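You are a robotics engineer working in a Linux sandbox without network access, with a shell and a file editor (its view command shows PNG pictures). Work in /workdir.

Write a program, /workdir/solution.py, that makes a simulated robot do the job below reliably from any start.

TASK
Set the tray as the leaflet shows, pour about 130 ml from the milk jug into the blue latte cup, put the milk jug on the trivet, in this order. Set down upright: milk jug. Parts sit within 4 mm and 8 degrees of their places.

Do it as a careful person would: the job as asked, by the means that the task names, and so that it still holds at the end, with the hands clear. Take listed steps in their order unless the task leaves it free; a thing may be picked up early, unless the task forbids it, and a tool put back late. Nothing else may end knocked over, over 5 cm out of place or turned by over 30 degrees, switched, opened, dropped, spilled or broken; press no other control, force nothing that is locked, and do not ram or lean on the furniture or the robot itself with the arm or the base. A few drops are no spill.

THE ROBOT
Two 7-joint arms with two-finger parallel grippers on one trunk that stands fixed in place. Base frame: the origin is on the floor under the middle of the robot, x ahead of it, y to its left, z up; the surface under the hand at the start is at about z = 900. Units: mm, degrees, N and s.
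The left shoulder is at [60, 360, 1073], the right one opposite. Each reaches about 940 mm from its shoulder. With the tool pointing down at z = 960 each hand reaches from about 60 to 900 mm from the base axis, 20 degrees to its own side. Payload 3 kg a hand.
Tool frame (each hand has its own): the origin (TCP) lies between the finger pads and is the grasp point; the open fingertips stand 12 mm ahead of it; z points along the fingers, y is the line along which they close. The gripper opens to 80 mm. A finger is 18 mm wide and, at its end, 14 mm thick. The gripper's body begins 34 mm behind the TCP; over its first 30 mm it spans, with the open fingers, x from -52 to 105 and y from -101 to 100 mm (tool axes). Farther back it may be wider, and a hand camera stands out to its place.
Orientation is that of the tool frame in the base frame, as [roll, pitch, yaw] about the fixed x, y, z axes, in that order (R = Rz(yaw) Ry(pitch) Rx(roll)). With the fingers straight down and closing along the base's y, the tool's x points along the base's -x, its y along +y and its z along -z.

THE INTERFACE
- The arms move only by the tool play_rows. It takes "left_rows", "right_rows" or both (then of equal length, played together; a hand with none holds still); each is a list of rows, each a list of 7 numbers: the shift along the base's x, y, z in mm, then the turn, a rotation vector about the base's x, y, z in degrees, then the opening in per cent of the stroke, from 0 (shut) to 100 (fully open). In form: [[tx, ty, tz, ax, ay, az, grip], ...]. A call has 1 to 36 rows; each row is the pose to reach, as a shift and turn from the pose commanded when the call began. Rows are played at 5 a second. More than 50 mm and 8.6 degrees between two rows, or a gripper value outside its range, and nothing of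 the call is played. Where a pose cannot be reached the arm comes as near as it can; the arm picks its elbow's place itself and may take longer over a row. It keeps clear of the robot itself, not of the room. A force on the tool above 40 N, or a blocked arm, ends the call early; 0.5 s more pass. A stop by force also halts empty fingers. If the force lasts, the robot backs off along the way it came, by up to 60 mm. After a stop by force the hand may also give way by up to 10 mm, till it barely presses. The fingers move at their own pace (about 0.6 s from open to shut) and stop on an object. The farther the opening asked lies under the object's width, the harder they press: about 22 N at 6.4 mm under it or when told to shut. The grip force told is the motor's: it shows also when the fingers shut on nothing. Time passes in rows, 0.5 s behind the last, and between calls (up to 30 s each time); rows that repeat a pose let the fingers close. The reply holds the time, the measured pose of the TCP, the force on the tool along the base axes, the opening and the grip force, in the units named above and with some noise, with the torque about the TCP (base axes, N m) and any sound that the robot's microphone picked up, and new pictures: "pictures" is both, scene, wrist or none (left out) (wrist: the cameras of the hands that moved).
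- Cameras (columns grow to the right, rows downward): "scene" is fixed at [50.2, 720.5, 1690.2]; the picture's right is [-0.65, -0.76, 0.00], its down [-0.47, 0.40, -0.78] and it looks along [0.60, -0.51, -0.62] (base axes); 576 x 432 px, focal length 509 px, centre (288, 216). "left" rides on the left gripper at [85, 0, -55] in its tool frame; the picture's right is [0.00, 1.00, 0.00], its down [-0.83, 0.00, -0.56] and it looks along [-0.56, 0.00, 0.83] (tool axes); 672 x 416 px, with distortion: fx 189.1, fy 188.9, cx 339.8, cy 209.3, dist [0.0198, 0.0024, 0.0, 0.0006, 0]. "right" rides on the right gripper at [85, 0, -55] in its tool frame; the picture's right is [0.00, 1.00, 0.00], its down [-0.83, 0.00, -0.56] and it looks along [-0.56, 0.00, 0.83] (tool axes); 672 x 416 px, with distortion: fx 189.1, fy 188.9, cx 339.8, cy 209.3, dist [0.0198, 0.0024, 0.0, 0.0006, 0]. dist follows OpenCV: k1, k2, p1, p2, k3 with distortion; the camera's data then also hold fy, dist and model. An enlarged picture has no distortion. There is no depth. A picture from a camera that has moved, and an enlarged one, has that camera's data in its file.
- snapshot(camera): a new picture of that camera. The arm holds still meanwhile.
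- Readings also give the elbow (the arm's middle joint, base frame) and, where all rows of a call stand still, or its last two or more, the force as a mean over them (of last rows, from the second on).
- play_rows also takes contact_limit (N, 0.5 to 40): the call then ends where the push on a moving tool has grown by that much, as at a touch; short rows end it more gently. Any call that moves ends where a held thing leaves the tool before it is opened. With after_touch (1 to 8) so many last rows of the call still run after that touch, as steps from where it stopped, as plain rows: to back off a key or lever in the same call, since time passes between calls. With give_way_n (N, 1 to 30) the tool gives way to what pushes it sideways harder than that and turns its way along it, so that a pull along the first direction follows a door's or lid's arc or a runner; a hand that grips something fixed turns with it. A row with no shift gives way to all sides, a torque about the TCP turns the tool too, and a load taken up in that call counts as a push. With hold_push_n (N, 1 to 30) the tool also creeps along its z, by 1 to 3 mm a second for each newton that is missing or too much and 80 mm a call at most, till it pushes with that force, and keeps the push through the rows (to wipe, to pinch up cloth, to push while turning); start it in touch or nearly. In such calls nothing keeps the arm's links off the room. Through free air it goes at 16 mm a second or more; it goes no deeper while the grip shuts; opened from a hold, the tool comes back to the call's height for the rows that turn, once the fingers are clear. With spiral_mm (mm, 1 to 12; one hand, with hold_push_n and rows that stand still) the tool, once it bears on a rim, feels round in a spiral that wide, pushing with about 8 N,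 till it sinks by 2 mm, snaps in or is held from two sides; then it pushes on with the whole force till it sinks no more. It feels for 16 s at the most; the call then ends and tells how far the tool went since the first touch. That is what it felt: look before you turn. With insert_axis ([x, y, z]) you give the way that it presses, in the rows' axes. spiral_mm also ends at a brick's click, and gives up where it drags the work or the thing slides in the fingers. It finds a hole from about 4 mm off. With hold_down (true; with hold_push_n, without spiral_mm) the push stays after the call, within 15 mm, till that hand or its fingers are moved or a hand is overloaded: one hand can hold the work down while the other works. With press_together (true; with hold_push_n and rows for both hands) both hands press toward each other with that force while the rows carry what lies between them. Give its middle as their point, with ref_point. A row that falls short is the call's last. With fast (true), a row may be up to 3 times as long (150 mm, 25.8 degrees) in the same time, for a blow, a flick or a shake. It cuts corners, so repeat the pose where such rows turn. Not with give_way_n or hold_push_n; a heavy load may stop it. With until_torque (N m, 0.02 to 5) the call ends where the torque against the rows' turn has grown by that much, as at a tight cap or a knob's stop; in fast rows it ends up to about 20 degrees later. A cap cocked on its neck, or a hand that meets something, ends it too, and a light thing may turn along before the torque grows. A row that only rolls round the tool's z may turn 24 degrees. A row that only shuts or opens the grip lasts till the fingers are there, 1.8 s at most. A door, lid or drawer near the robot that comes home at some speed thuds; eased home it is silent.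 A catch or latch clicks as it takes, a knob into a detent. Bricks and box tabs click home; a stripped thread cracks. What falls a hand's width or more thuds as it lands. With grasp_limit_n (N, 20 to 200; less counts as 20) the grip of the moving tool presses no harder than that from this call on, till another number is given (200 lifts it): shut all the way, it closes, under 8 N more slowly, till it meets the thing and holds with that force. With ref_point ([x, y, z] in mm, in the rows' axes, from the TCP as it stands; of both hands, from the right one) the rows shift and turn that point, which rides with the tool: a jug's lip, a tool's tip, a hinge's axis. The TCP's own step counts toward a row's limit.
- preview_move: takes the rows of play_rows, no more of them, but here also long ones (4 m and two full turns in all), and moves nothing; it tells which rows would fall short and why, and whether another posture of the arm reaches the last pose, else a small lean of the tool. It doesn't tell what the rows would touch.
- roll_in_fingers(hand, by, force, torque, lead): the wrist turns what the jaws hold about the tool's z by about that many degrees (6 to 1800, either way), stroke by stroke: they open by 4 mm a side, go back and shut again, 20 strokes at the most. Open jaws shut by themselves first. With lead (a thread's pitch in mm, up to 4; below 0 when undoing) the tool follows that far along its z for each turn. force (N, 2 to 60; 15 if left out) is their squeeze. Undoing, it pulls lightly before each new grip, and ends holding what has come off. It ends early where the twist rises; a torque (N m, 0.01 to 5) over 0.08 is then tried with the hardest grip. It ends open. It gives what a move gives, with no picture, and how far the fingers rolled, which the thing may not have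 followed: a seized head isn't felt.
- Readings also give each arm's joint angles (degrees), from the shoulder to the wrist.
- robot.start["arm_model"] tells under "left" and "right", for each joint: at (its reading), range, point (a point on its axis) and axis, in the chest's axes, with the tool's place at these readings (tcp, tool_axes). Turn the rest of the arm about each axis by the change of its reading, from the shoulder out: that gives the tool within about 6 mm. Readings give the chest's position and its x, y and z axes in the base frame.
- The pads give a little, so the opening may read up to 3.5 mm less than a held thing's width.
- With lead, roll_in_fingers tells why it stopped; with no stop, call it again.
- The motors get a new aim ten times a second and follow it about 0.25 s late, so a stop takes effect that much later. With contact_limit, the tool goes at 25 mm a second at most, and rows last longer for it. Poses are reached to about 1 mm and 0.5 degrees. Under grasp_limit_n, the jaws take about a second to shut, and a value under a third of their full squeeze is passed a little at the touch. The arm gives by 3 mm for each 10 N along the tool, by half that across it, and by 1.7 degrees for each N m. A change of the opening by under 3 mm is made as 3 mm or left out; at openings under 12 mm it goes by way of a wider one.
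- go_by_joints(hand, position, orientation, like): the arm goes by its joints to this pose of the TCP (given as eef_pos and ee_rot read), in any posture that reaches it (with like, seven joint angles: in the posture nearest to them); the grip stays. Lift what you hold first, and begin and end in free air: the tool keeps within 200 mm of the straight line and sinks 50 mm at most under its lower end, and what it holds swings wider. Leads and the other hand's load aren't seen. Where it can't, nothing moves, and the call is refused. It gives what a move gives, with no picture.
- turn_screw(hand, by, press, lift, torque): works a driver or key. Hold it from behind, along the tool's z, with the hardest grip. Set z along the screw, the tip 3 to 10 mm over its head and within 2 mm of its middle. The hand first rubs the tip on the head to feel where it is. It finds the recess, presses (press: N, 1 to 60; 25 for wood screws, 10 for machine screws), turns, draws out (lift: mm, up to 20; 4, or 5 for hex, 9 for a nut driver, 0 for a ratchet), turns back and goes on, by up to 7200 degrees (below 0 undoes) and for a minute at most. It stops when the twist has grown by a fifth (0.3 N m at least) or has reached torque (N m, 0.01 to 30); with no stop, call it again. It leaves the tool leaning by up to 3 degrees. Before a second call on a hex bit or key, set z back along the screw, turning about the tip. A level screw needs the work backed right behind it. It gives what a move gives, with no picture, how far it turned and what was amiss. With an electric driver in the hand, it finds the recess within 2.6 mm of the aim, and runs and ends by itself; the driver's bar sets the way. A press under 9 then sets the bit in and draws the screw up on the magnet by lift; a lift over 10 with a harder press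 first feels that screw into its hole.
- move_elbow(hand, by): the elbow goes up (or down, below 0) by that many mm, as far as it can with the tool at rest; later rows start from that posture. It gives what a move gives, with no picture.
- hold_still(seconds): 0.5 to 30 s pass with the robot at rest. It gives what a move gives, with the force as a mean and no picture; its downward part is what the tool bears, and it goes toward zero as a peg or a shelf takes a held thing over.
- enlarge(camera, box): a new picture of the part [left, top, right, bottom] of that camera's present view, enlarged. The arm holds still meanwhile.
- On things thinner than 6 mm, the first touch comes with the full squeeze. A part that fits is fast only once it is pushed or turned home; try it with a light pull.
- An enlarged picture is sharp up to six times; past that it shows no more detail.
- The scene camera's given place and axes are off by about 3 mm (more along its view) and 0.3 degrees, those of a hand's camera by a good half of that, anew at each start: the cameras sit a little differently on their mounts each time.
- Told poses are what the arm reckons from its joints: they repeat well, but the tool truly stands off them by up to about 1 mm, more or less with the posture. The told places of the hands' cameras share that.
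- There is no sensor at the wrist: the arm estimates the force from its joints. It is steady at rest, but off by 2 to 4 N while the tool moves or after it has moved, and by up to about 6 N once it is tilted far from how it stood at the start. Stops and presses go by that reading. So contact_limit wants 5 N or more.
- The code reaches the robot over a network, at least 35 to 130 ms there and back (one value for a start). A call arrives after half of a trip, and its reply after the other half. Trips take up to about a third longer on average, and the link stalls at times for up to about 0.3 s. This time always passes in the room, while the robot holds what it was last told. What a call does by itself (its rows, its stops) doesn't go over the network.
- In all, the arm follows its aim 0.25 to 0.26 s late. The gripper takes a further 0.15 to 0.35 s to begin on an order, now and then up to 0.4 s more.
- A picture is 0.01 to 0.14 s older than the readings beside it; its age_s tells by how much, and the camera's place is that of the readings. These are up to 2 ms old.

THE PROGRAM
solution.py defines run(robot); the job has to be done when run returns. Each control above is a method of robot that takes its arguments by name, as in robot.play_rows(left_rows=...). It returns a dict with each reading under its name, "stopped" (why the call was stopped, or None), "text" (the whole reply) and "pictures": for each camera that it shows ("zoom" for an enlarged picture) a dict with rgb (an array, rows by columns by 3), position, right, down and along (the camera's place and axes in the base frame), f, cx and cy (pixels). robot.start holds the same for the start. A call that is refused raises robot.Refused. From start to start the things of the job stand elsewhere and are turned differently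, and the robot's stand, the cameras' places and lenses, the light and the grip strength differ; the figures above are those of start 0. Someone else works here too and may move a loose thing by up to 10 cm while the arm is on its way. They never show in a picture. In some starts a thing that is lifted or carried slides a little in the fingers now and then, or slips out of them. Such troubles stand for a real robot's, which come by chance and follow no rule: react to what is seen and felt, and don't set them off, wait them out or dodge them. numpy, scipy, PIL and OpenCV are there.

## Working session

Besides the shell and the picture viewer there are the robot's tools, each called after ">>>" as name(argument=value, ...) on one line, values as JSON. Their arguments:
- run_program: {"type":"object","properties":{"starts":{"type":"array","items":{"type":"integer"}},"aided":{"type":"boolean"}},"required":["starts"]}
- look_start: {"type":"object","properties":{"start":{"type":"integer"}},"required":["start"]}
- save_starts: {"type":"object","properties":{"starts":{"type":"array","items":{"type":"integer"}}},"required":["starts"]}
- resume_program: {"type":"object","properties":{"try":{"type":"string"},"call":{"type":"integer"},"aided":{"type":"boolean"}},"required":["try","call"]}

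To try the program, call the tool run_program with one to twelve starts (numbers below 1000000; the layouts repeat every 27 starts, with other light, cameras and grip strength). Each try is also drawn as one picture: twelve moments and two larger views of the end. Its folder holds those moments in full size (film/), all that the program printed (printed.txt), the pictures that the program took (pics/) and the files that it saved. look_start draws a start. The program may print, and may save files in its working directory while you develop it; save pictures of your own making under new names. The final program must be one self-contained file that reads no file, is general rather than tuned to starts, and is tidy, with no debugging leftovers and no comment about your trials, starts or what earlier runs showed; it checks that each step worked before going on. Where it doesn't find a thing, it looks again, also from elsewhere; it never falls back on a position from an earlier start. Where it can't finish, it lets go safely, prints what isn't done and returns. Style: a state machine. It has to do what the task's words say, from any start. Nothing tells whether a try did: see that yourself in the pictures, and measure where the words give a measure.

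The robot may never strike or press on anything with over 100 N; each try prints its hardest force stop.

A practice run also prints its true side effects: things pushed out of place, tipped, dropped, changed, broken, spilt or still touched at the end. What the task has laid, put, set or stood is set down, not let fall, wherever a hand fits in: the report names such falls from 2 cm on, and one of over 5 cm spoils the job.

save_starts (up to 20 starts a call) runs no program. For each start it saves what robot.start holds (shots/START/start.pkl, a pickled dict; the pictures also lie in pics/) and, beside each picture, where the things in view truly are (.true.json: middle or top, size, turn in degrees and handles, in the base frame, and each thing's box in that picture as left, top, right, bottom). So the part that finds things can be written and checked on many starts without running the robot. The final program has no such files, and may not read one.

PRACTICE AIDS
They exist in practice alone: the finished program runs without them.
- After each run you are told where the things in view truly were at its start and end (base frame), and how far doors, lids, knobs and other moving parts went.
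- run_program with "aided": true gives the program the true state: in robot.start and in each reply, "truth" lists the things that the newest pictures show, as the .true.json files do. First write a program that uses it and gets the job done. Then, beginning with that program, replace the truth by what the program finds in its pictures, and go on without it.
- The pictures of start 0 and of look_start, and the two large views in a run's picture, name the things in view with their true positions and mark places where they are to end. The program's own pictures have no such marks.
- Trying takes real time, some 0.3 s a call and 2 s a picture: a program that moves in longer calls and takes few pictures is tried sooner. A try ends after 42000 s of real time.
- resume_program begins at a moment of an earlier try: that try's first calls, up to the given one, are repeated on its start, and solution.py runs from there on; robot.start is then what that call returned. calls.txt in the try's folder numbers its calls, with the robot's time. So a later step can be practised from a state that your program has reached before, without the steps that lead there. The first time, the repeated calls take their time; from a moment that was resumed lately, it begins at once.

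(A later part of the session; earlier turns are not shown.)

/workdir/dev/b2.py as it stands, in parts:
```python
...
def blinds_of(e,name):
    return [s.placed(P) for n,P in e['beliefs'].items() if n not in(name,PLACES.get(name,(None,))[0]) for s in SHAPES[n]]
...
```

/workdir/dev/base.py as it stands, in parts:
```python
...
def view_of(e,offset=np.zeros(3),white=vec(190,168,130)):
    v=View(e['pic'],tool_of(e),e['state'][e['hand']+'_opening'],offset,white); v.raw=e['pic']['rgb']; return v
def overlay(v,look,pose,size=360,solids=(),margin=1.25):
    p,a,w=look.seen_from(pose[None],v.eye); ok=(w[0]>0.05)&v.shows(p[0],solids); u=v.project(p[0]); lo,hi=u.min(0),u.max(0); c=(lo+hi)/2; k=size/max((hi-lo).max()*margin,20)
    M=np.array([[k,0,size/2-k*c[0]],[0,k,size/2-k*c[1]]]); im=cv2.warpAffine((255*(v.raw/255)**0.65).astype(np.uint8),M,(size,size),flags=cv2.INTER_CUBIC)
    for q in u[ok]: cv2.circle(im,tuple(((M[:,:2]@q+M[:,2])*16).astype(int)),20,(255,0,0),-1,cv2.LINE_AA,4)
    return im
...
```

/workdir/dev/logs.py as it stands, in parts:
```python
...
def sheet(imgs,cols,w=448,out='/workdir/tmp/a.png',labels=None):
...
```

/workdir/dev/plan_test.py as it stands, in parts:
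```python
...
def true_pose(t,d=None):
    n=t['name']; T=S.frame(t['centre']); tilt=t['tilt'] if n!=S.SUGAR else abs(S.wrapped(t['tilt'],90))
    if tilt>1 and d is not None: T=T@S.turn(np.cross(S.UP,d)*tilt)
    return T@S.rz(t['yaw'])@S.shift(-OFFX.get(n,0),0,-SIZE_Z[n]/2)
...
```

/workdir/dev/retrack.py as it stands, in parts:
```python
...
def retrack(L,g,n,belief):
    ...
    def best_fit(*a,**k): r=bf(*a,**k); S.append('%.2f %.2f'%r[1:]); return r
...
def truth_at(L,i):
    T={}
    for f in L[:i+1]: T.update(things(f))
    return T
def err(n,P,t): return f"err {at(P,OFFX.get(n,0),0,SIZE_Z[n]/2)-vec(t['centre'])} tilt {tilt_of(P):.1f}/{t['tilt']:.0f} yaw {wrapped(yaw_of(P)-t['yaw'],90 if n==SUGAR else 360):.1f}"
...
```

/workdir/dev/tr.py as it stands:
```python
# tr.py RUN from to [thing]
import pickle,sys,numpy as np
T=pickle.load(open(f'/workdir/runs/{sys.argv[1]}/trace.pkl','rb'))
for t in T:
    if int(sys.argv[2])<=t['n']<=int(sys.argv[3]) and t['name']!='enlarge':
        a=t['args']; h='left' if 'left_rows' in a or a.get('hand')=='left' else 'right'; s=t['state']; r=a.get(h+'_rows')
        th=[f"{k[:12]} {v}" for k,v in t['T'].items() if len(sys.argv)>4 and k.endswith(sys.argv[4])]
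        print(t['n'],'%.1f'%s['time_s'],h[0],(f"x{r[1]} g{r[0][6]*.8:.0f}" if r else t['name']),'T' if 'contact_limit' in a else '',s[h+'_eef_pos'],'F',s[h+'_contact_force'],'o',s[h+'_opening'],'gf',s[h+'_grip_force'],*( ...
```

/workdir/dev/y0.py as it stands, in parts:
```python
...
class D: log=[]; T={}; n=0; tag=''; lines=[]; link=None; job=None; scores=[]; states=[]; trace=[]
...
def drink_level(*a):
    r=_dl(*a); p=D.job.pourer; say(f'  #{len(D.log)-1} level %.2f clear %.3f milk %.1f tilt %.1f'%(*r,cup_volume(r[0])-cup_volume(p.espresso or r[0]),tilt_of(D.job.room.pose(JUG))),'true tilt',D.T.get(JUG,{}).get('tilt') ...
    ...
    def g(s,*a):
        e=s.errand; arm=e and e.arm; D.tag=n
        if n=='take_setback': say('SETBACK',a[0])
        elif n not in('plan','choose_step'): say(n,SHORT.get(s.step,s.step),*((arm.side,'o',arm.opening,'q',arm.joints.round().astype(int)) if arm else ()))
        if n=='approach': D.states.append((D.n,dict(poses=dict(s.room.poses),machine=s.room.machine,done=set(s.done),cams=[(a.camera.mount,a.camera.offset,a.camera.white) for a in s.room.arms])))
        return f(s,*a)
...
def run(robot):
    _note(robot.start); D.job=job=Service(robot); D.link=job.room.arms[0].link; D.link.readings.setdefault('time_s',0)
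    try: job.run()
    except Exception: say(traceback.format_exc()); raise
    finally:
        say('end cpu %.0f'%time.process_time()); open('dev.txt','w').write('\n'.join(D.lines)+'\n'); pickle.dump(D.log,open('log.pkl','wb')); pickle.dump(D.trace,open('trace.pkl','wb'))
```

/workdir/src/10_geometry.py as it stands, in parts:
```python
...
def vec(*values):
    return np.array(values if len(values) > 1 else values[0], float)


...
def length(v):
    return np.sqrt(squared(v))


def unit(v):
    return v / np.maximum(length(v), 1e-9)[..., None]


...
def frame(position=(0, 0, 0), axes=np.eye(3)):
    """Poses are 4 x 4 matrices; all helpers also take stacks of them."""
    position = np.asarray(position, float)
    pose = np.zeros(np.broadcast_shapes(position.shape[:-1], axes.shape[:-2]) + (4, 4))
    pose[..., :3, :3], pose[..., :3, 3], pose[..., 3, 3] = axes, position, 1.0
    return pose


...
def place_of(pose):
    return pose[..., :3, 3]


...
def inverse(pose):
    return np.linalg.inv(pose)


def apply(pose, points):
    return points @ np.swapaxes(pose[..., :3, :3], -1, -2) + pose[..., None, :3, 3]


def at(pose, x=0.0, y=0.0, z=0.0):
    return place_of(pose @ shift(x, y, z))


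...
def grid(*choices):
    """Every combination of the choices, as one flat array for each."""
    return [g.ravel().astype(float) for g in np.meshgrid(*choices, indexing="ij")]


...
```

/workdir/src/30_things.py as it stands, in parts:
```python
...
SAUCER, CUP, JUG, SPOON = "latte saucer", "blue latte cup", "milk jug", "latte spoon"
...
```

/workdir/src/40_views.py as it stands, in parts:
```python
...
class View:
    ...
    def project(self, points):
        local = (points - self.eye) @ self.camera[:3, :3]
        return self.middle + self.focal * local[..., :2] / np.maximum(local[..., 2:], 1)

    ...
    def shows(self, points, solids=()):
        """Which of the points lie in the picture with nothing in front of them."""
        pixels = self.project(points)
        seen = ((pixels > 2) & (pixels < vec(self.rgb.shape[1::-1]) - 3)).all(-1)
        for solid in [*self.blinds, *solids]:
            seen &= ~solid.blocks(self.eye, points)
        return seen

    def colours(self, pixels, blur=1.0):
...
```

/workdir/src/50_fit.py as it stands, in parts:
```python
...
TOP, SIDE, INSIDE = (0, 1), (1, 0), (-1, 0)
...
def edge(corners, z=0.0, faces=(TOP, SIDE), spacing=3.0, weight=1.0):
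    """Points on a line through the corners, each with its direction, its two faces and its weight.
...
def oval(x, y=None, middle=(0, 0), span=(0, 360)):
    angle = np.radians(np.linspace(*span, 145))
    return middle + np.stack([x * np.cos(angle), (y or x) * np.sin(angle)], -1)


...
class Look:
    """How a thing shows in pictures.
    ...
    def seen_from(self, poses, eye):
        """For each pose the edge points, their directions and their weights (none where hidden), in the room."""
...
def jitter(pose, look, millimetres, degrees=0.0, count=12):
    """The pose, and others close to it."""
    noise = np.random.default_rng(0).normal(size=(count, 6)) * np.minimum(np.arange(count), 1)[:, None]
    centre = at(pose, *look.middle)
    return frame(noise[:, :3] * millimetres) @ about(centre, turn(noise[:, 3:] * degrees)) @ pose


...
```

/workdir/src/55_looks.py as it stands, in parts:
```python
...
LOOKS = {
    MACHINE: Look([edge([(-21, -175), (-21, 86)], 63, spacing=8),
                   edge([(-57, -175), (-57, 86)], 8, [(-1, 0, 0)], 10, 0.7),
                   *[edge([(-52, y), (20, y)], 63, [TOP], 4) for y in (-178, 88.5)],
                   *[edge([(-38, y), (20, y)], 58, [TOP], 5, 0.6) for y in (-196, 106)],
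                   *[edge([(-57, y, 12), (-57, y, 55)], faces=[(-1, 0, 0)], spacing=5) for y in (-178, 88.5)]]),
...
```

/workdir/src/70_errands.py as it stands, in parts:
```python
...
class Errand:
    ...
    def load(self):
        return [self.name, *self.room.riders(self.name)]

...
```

View /workdir/tmp/a.png

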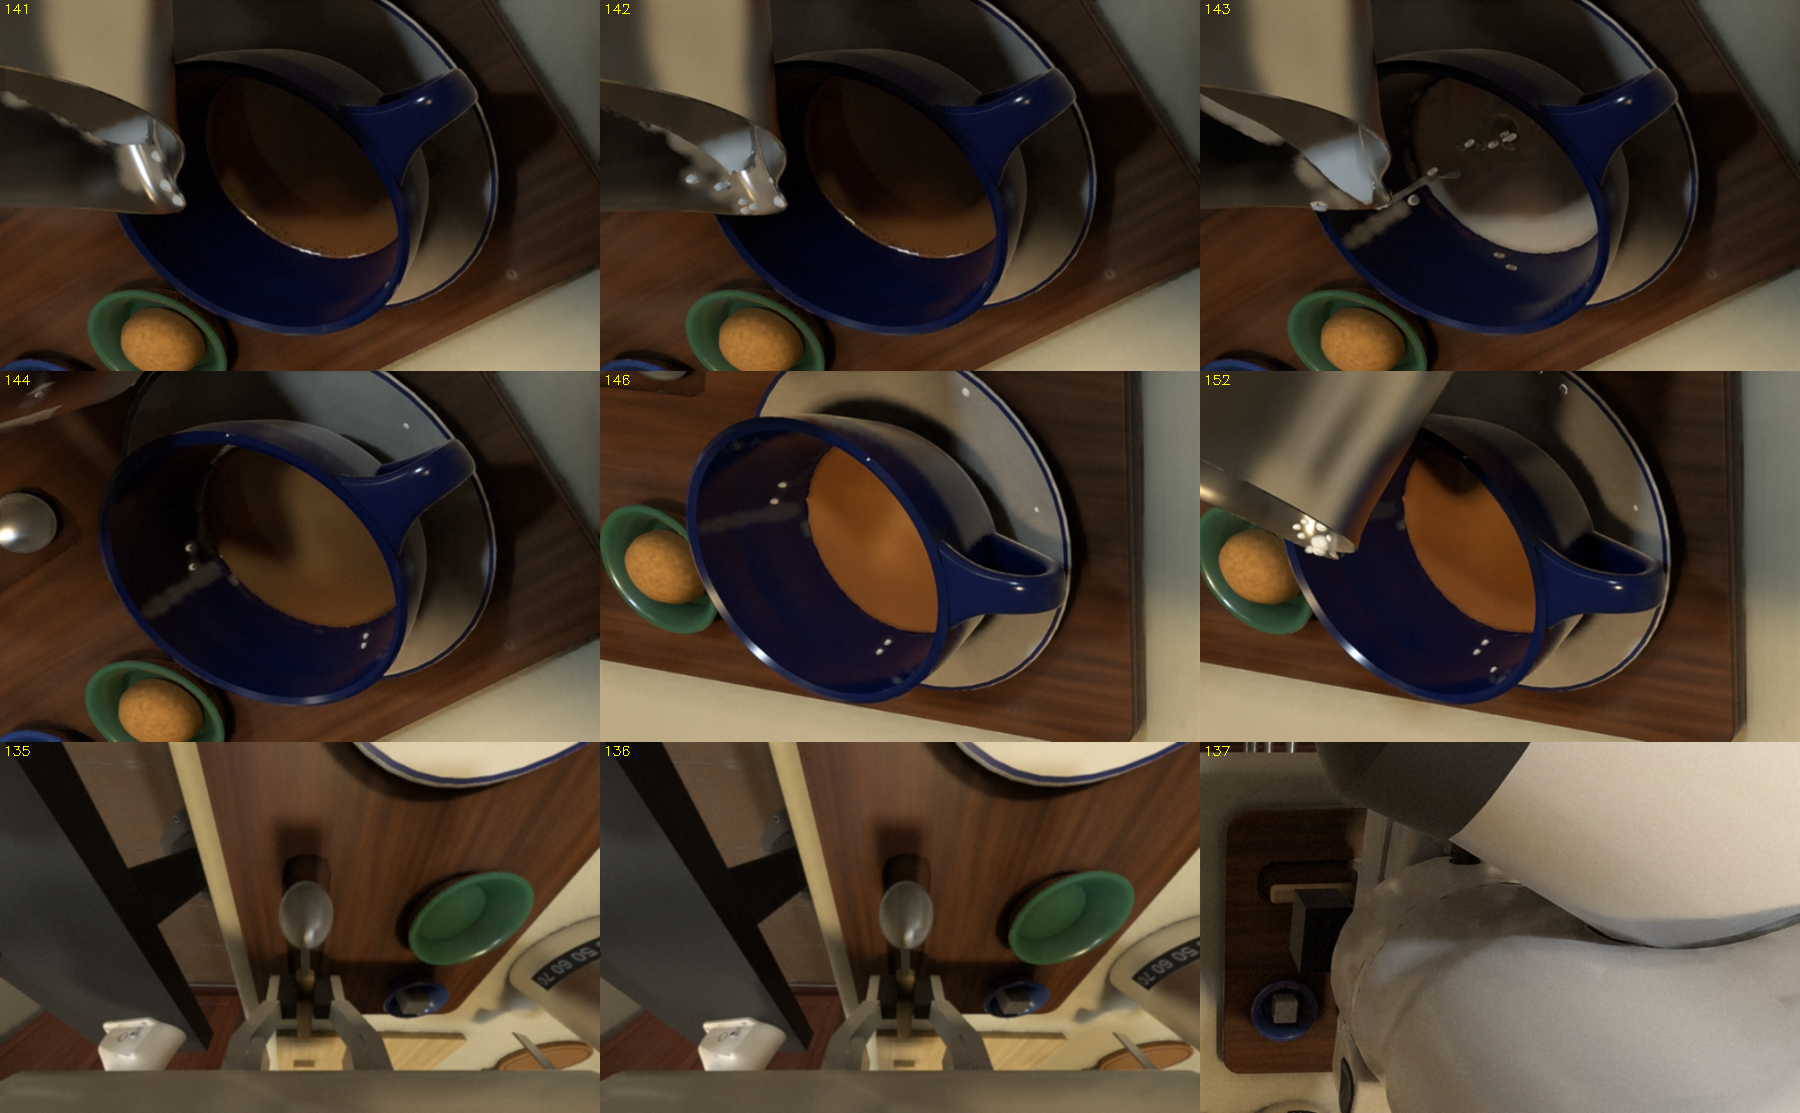

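```bash
cd /workdir && export OMP_NUM_THREADS=1 OPENBLAS_NUM_THREADS=1
cat > dev/vol.py <<'E'
from retrack import *
def scan(vs,Ps,zs,rs,rim,top,ch):
    z,r=grid(zs,rs); c=oval(1.0)[:-1:2]; tot=0
    def pts(dr): return np.concatenate([(r[:,None,None]+dr)*c,np.broadcast_to(z[:,None,None],(len(z),len(c),1))],-1)
    for v,P in zip(vs,Ps):
        p=pts(0); eye=apply(inverse(P),v.eye[None])[0]
        q=p+(eye-p)*((top-p[...,2:])/(eye[2]-p[...,2:])); ok=(length(q[...,:2])<rim-1.5)&v.shows(apply(P,p))
        a,b=[v.colours(v.project(apply(P,pts(d))),0.7)[...,ch] for d in(-0.35,0.35)]
        tot=tot+((a-b)*ok).sum(1)/np.maximum(ok.sum(1),40)
    k=np.argmax(tot); return z[k],r[k],tot[k]/len(vs)
L=load(sys.argv[1]); ims=[]; lab=[]
for n,short,rim,top,rs in((JUG,'jug',39.8,109.6,np.arange(36,46,.15)),(CUP,'cup',46,64.5,np.arange(33,47,.15))):
    idx=[i for i,e in enumerate(L) if e['tag']=='top '+short]
    for g in([i for i in idx if i<100],[i for i in idx if i>=100]):
        if not g: continue
        vs=[view_of(L[i]) for i in g]; P0=L[g[0]]['beliefs'][n]
        Ps=[best_fit(LOOKS[n],jitter(P0,LOOKS[n],1.5),[v],2,vec(5,5,1,.1,.1,3),drift=0,anchor=P0).pose for v in vs]
        z,r,s=scan(vs,Ps,np.arange(8,62,.4),rs,rim,top,0); print(short,g,'z %.1f r %.2f s %.2f'%(z,r,s),[ (v.eye-place_of(P0)).round().tolist() for v in vs])
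        for v,P in list(zip(vs,Ps))[::2]: ims.append(overlay(v,Look([edge(oval(rim+.6),top,[TOP],12),edge(oval(r),z,[TOP],8)]),P,440,margin=1.1)); lab.append('%s %.1f %.1f'%(short,z,r))
sheet(ims,4,440,labels=lab)
E
python3 dev/vol.py 017_start0
```

```text
jug [42, 43, 44, 45] z 30.4 r 41.10 s 0.03 [[1.0, -0.0, 278.0], [-13.0, -0.0, 438.0], [-44.0, 24.0, 309.0], [-14.0, -44.0, 309.0]]
jug [192, 193, 194, 195] z 19.6 r 39.60 s 0.01 [[2.0, 0.0, 279.0], [-14.0, -0.0, 438.0], [-43.0, 25.0, 309.0], [-13.0, -45.0, 308.0]]
cup [46, 47, 48, 49] z 21.2 r 38.85 s 0.19 [[-1.0, -3.0, 292.0], [-15.0, -3.0, 392.0], [-47.0, 23.0, 262.0], [-19.0, -46.0, 263.0]]
cup [196, 197, 198, 199] z 44.0 r 43.80 s 0.26 [[2.0, -3.0, 232.0], [-15.0, -3.0, 392.0], [-40.0, 23.0, 264.0], [-12.0, -45.0, 263.0]]
```

View /workdir/tmp/a.png

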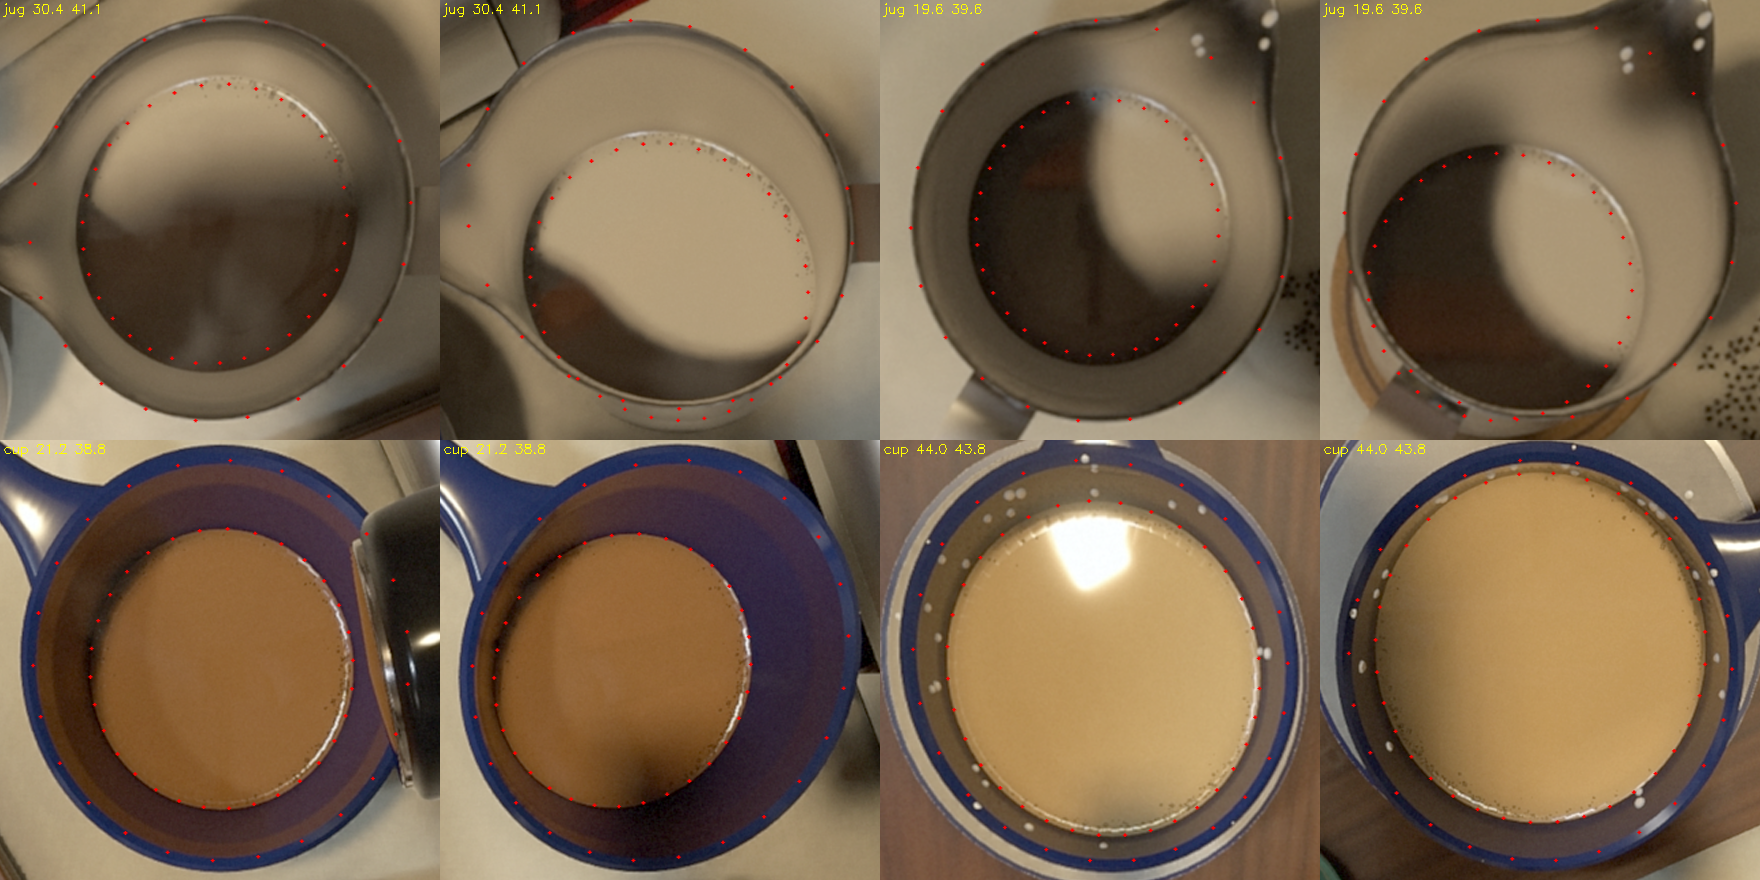

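```bash
cd /workdir && export OMP_NUM_THREADS=1 OPENBLAS_NUM_THREADS=1; sed -i 's/tot=tot+((a-b)\*ok)/tot=tot+((np.minimum(np.abs(np.log((a+.05)\/(b+.05))),.3) if top>100 else a-b)*ok)/' dev/vol.py; python3 dev/vol.py 017_start0 | cut -c1-60; python3 -c "
import cv2; a=cv2.imread('tmp/a.png'); cv2.imwrite('tmp/a.png',cv2.resize(a[:440],None,fx=.7,fy=.7,interpolation=cv2.INTER_AREA))"
```

```text
jug [42, 43, 44, 45] z 38.4 r 42.15 s 0.18 [[1.0, -0.0, 278.
jug [192, 193, 194, 195] z 20.8 r 42.30 s 0.20 [[2.0, 0.0, 2
cup [46, 47, 48, 49] z 21.2 r 38.85 s 0.19 [[-1.0, -3.0, 292
cup [196, 197, 198, 199] z 44.0 r 43.80 s 0.26 [[2.0, -3.0, 
```

View /workdir/tmp/a.png

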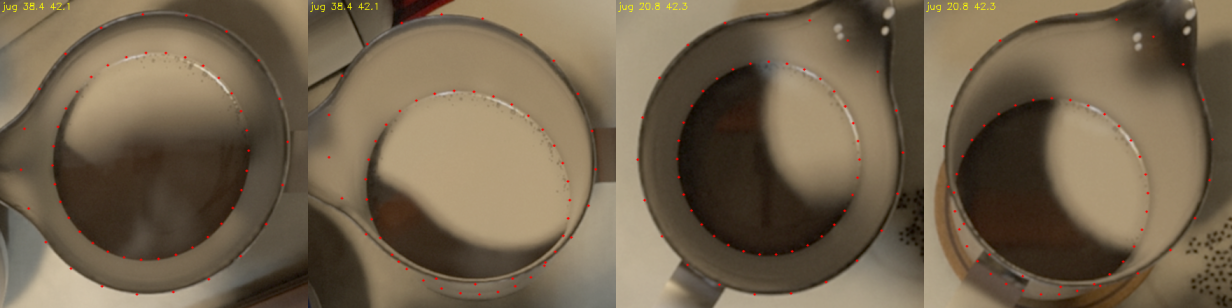

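```bash
cd /workdir && export OMP_NUM_THREADS=1 OPENBLAS_NUM_THREADS=1; cat > tmp/v2.py <<'E'
import sys; sys.path.insert(0,'dev')
from retrack import *
def prof(v,P,r,zs,rim,top):
    c=oval(1.0)[:-1:2]
    def pts(dr): return np.concatenate([np.broadcast_to((r+dr)*c,(len(zs),len(c),2)),np.broadcast_to(zs[:,None,None],(len(zs),len(c),1))],-1)
    p=pts(0); eye=apply(inverse(P),v.eye[None])[0]
    q=p+(eye-p)*((top-p[...,2:])/(eye[2]-p[...,2:])); ok=(length(q[...,:2])<rim-1.5)&v.shows(apply(P,p))
    a,b=[v.colours(v.project(apply(P,pts(d))),0.7)[...,0] for d in(-0.3,0.3)]
    s=(np.abs(np.log((a+.05)/(b+.05)))*ok).sum(1)/np.maximum(ok.sum(1),14); return zs[np.argmax(s)],s.max()
for run,sets in(('017_start0',([12,13,42,43,44,45],[173,190,191,192,193,194,195])),('016_start0',([12,13],[154,171,172]))):
  L=load(run)
  for g in sets:
    for i in g:
        v=view_of(L[i]); P0=true_pose(truth_at(L,i)[JUG])
        P=best_fit(LOOKS[JUG],jitter(P0,LOOKS[JUG],1.5),[v],2,vec(5,5,.3,.1,.1,3),drift=0,anchor=P0).pose
        o=[prof(v,P,r,np.arange(10,50,.2),39.8,109.6) for r in(41.5,42,42.5,43)]
        print(run[:3],i,'el %.0f'%np.degrees(np.arcsin(unit(v.eye-place_of(P))[2])),np.array(o)[:,0],'%.2f'%o[1][1])
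    print()
E
python3 tmp/v2.py
```

```text
017 12 el 53 [41.8 41.4 40.8 40.2] 0.13
017 13 el 57 [41.4 40.8 40.  39.4] 0.16
017 42 el 89 [41.6 38.8 36.  33. ] 0.27
017 43 el 89 [43.4 38.4 32.8 27.8] 0.31
017 44 el 81 [40.6 38.6 36.8 34.4] 0.19
017 45 el 82 [42.2 40.2 38.4 36.8] 0.26

017 173 el 59 [21.8 21.2 20.4 19.8] 0.19
017 190 el 60 [22.4 21.6 21.  20.2] 0.14
017 191 el 60 [22.2 21.4 20.8 20. ] 0.18
017 192 el 89 [25.8 22.8 19.8 16.8] 0.22
017 193 el 88 [30.  25.4 20.  13.6] 0.19
017 194 el 81 [24.2 22.4 20.6 16. ] 0.18
017 195 el 82 [23.2 21.2 19.2 17.2] 0.21

016 12 el 53 [41.8 41.4 40.8 40.2] 0.13
016 13 el 57 [41.4 40.8 40.  39.4] 0.16

016 154 el 60 [20.8 20.  19.2 18.6] 0.18
016 171 el 60 [21.2 20.4 19.8 19. ] 0.14
016 172 el 60 [20.6 20.2 19.4 18.6] 0.18
```

```bash
cd /workdir && export OMP_NUM_THREADS=1 OPENBLAS_NUM_THREADS=1; cat > tmp/v3.py <<'E'
import sys; sys.path.insert(0,'dev')
from retrack import *
for run,idx in(('017_start0',[10,11,130,142,143,144,146,153,154,155,156,163,164,188,189,196,197,198,199]),('016_start0',[10,11,121,132,133,134,135,144,145,169,170])):
    L=load(run); out=[]
    for i in idx:
        v=view_of(L[i]); P0=true_pose(truth_at(L,i)[CUP])
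        P=best_fit(LOOKS[CUP],jitter(P0,LOOKS[CUP],1.5),[v],2,vec(5,5,1.2,.1,.1,3),drift=0,anchor=P0).pose
        out.append('%d:%.1f(%.2f)'%(i,*drink_level(v,P,blinds_of(L[i],CUP),12)))
    print(*out)
A=load('017_start0'); idx=[153,154,155,156,158,161,163,164]
sheet([A[i]['pic']['rgb'][:,:600] for i in idx],4,w=450,labels=idx)
E
python3 tmp/v3.py
```

```text
10:21.8(0.36) 11:21.8(0.21) 130:21.6(0.27) 142:21.6(0.28) 143:18.4(0.26) 144:20.2(0.15) 146:20.1(0.37) 153:18.9(0.39) 154:22.9(0.34) 155:22.3(0.33) 156:26.2(0.36) 163:42.6(0.38) 164:44.7(0.39) 188:45.5(0.36) 189:45.0(0.28) 196:46.2(0.35) 197:47.1(0.34) 198:46.0(0.28) 199:42.1(0.28)
10:21.8(0.36) 11:21.8(0.22) 121:21.6(0.26) 132:21.7(0.26) 133:18.3(0.26) 134:23.5(0.20) 135:25.6(0.21) 144:44.6(0.31) 145:46.2(0.24) 169:46.6(0.35) 170:46.1(0.28)
```

View /workdir/tmp/a.png

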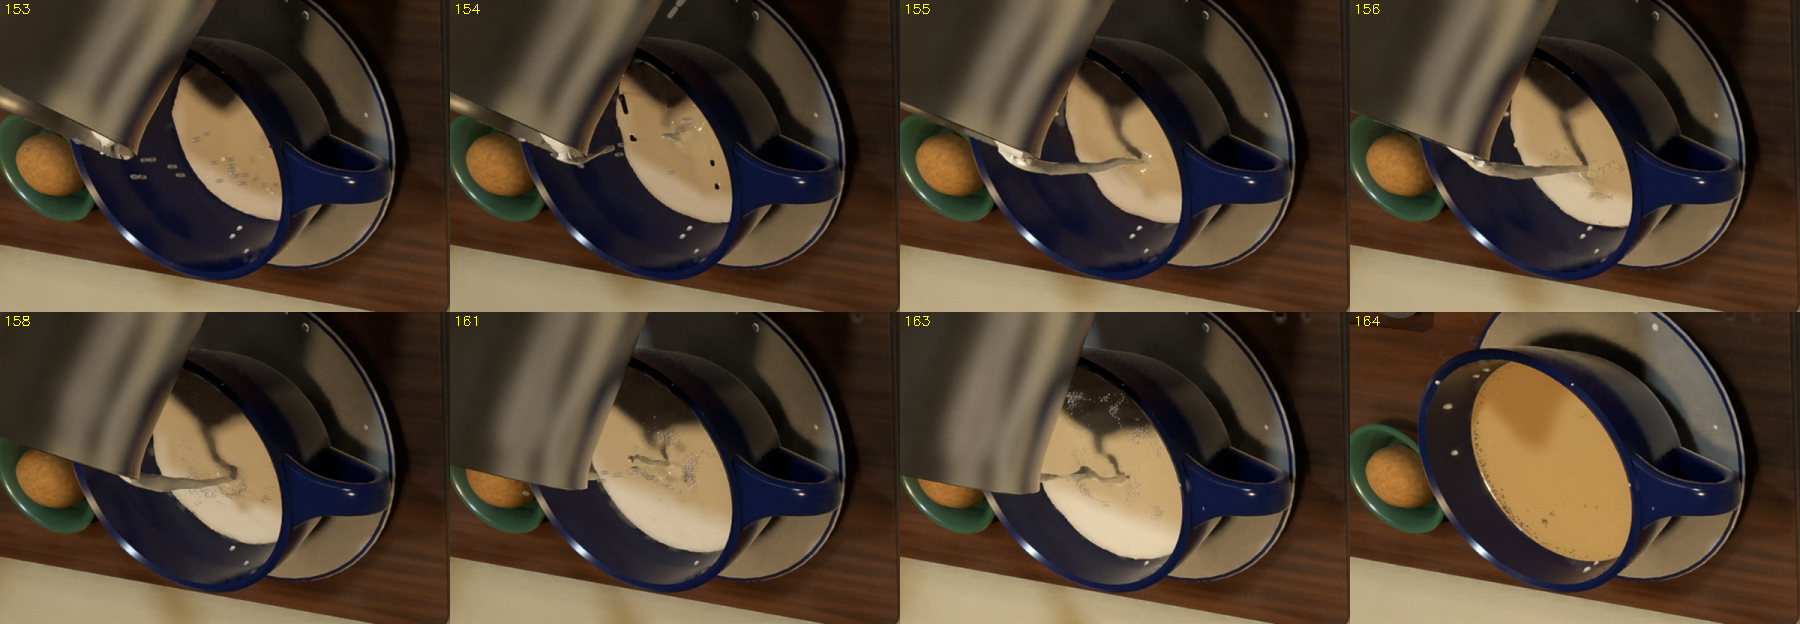

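```bash
cd /workdir
grep -n "saucer\|tray" runs/017_start5/dev.txt | sed -n 7,34p | cut -c1-150; python3 dev/tr.py 017_start5 85 96 saucer | cut -c1-150
```

```text
17: 78   93.0   #51 track saucer r True 0.74/0.41/0.74/0.40 moved 0.5 err [0.4 0.5 0.6] tilt 0.5/0 
18: 78   93.0 take saucer right o 20.2 q [ 12  30  30 100 -50  54   8]
19: 83  101.9   #52 track saucer r True 0.62/0.23/0.67/0.27 moved 1.3 err [-1.4  0.6  1.7] tilt 27.5/27 held o=1.0
20: 83  101.9 carry saucer right o 1.0 q [ 20  27  22 102 -68  57  21]
21: 84  106.8 set_down saucer right o 1.0 q [ 42  51  29  67 -82  54   1]
22: 85  106.8   #53 track tray r True 0.65/0.14/0.66/0.14 moved 2.4 err [ 0.5  1.2 -0.1] tilt 0.2/0 yaw -0.1 
23: 86  106.8   #54 track saucer r True 0.68/0.27/0.72/0.30 moved 1.6 err [-3.4 -0.2  2.7] tilt 21.7/22 held o=1.0
24: 92  120.1 check saucer right o 24.0 q [ 38  53  38  66 -65  60 -11]
25: 93  120.1   #55 track tray r True 0.58/0.13/0.58/0.13 moved 0.8 err [0.7 0.5 0.1] tilt 0.3/0 yaw -0.1 
26: 94  120.1   #56 track saucer r True 0.60/0.29/0.69/0.37 moved 4.9 err [0.2 0.1 0.9] tilt 5.3/5 
27: 94  120.1   placed saucer False [1.7 3.3 0.  5.3] TRUE [ 0.  -2.   2.5] yaw 0.0 tilt 5
28: 94  120.1 SETBACK the latte saucer doesn't sit right
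29: 94  120.1 recover saucer right o 24.0 q [ 38  53  38  66 -65  60 -11]
30: 94  120.1 search saucer right o 24.0 q [ 38  53  38  66 -65  60 -11]
31: 94  120.1 approach saucer right o 24.0 q [ 38  53  38  66 -65  60 -11]
32: 96  124.0   #57 track saucer r True 0.68/0.36/0.68/0.35 moved 0.3 err [-0.1 -0.   0.9] tilt 5.0/5 
33: 99  126.2   #58 track saucer r True 0.68/0.35/0.68/0.34 moved 0.2 err [-0.   0.1  0.7] tilt 5.2/5 
34: 99  126.2 take saucer right o 20.0 q [ 39  58  38  59 -60  62 -17]
35:102  129.7   TRUTH MOVED saucer [598.0, 340.0, 924.0] [599.0, 340.0, 921.0] yaw 161.0 162.0 tilt 0
36:105  136.3   #59 track saucer r True 0.70/0.28/0.72/0.31 moved 2.6 err [-4.8 -1.2  4.7] tilt 27.7/27 held o=0.8
37:105  136.3 carry saucer right o 0.8 q [ 42  52  28  66 -74  54  -3]
38:106  137.8 set_down saucer right o 0.8 q [ 43  51  28  67 -81  54   1]
39:107  137.8   #60 track tray r True 0.61/0.12/0.61/0.12 moved 1.7 err [0.1 1.4 0.4] tilt 0.3/0 yaw -0.5 
40:108  137.8   #61 track saucer r True 0.65/0.25/0.70/0.30 moved 1.3 err [-5.7 -1.3  4.4] tilt 22.9/23 held o=0.8
41:114  151.3 check saucer right o 24.0 q [ 39  53  36  65 -63  59 -11]
42:115  151.3   #62 track tray r True 0.56/0.12/0.57/0.13 moved 2.2 err [0.3 0.4 0.1] tilt 0.3/0 yaw 0.1 
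43:116  151.3   #63 track saucer r True 0.71/0.42/0.72/0.42 moved 0.7 err [ 0.  -0.2  0.9] tilt 0.4/0 
44:116  151.3   placed saucer True [0.5 0.3 0.  0.4] TRUE [-1.   0.6 -0.5] yaw 0.0 tilt 0
87 110.0 r x3 g0  [540.6, 331.8, 976.2] F [-0.8, 0.8, -2.8] o 1.0 gf 34.5 latte saucer ([603.0, 341.0, 935.0], 160.0, 24) 
88 114.2 r x18 g0  [533.1, 331.2, 948.9] F [-3.9, -1.3, 3.7] o 4.0 gf 33.6 latte saucer ([602.0, 341.0, 925.0], 161.0, 6) 
89 116.4 r x2 g14  [533.9, 331.4, 950.1] F [-2.2, -0.3, 0.4] o 14.0 gf 0.2 latte saucer ([599.0, 340.0, 924.0], 161.0, 6) 
90 117.6 r x2 g19  [533.9, 331.5, 950.1] F [-1.8, 0.0, 0.4] o 19.0 gf 0.0 latte saucer ([598.0, 340.0, 924.0], 161.0, 5) 
91 118.7 r x2 g24  [533.9, 331.4, 950.1] F [-1.9, -0.1, 0.5] o 24.0 gf 0.1 latte saucer ([598.0, 340.0, 924.0], 161.0, 5) 
92 120.1 r x4 g24  [510.2, 326.1, 983.1] F [-2.5, -0.2, -2.3] o 24.0 gf 0.0 latte saucer ([598.0, 340.0, 924.0], 161.0, 5) 
95 124.0 r x2 g20  [513.0, 325.3, 981.1] F [-0.6, 0.7, -2.5] o 20.0 gf 0.1 latte saucer ([598.0, 340.0, 924.0], 161.0, 5) 
```

```bash
cd /workdir && export OMP_NUM_THREADS=1 OPENBLAS_NUM_THREADS=1; cat > tmp/s1.py <<'E'
import sys; sys.path.insert(0,'dev')
from retrack import *
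ims=[];lab=[]
for run,idx in(('017_start5',(54,59,61)),('017_start18',(55,))):
  L=load(run)
  for i in idx:
    e=L[i]; B=e['beliefs'][SAUCER]; r,P,S=retrack(L,[i],SAUCER,B); t=truth_at(L,i)[SAUCER]; v=view_of(e)
    T=frame(vec(t['centre'])-at(P,0,0,10.5))@P
    print(i,err(SAUCER,B,t),'|',err(SAUCER,P,t),'eye in saucer',apply(inverse(T),v.eye[None])[0],'tcp',apply(inverse(T),place_of(v.tool)[None])[0])
    im=(255*(v.raw/255)**.65).astype(np.uint8).copy()
    for Q,col in((T,(255,0,0)),(P,(0,255,0))):
        p,a,w=LOOKS[SAUCER].seen_from(Q[None],v.eye); ok=(w[0]>0.05)&v.shows(p[0])
        for q in v.project(p[0])[ok]: cv2.circle(im,tuple((q*16).astype(int)),18,col,-1,cv2.LINE_AA,4)
    ims.append(im); lab.append(i)
sheet(ims,2,w=850,labels=lab)
E
python3 tmp/s1.py
```

```text
54 err [-1.96 -0.35  3.09] tilt 21.4/22 yaw -151.0 | err [-3.44 -0.2   2.73] tilt 21.7/22 yaw -151.0 eye in saucer [-129.12  -81.95   42.52] tcp [-75.21   1.56  22.56]
59 err [-4.66  1.52  5.16] tilt 27.9/27 yaw -146.8 | err [-4.78 -1.18  4.72] tilt 27.7/27 yaw -146.8 eye in saucer [-131.03  -81.55   42.79] tcp [-76.82   2.68  22.7 ]
61 err [-4.57 -1.31  4.73] tilt 22.2/23 yaw -147.9 | err [-5.68 -1.32  4.35] tilt 22.9/23 yaw -147.9 eye in saucer [-131.13  -81.43   41.58] tcp [-76.6    2.45  22.39]
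55 err [-1.72 -1.9   2.32] tilt 21.9/22 yaw -70.2 | err [-1.92 -2.29  1.92] tilt 22.1/22 yaw -70.3 eye in saucer [ -63.42 -135.17   37.61] tcp [-64.65 -36.14  21.87]
```

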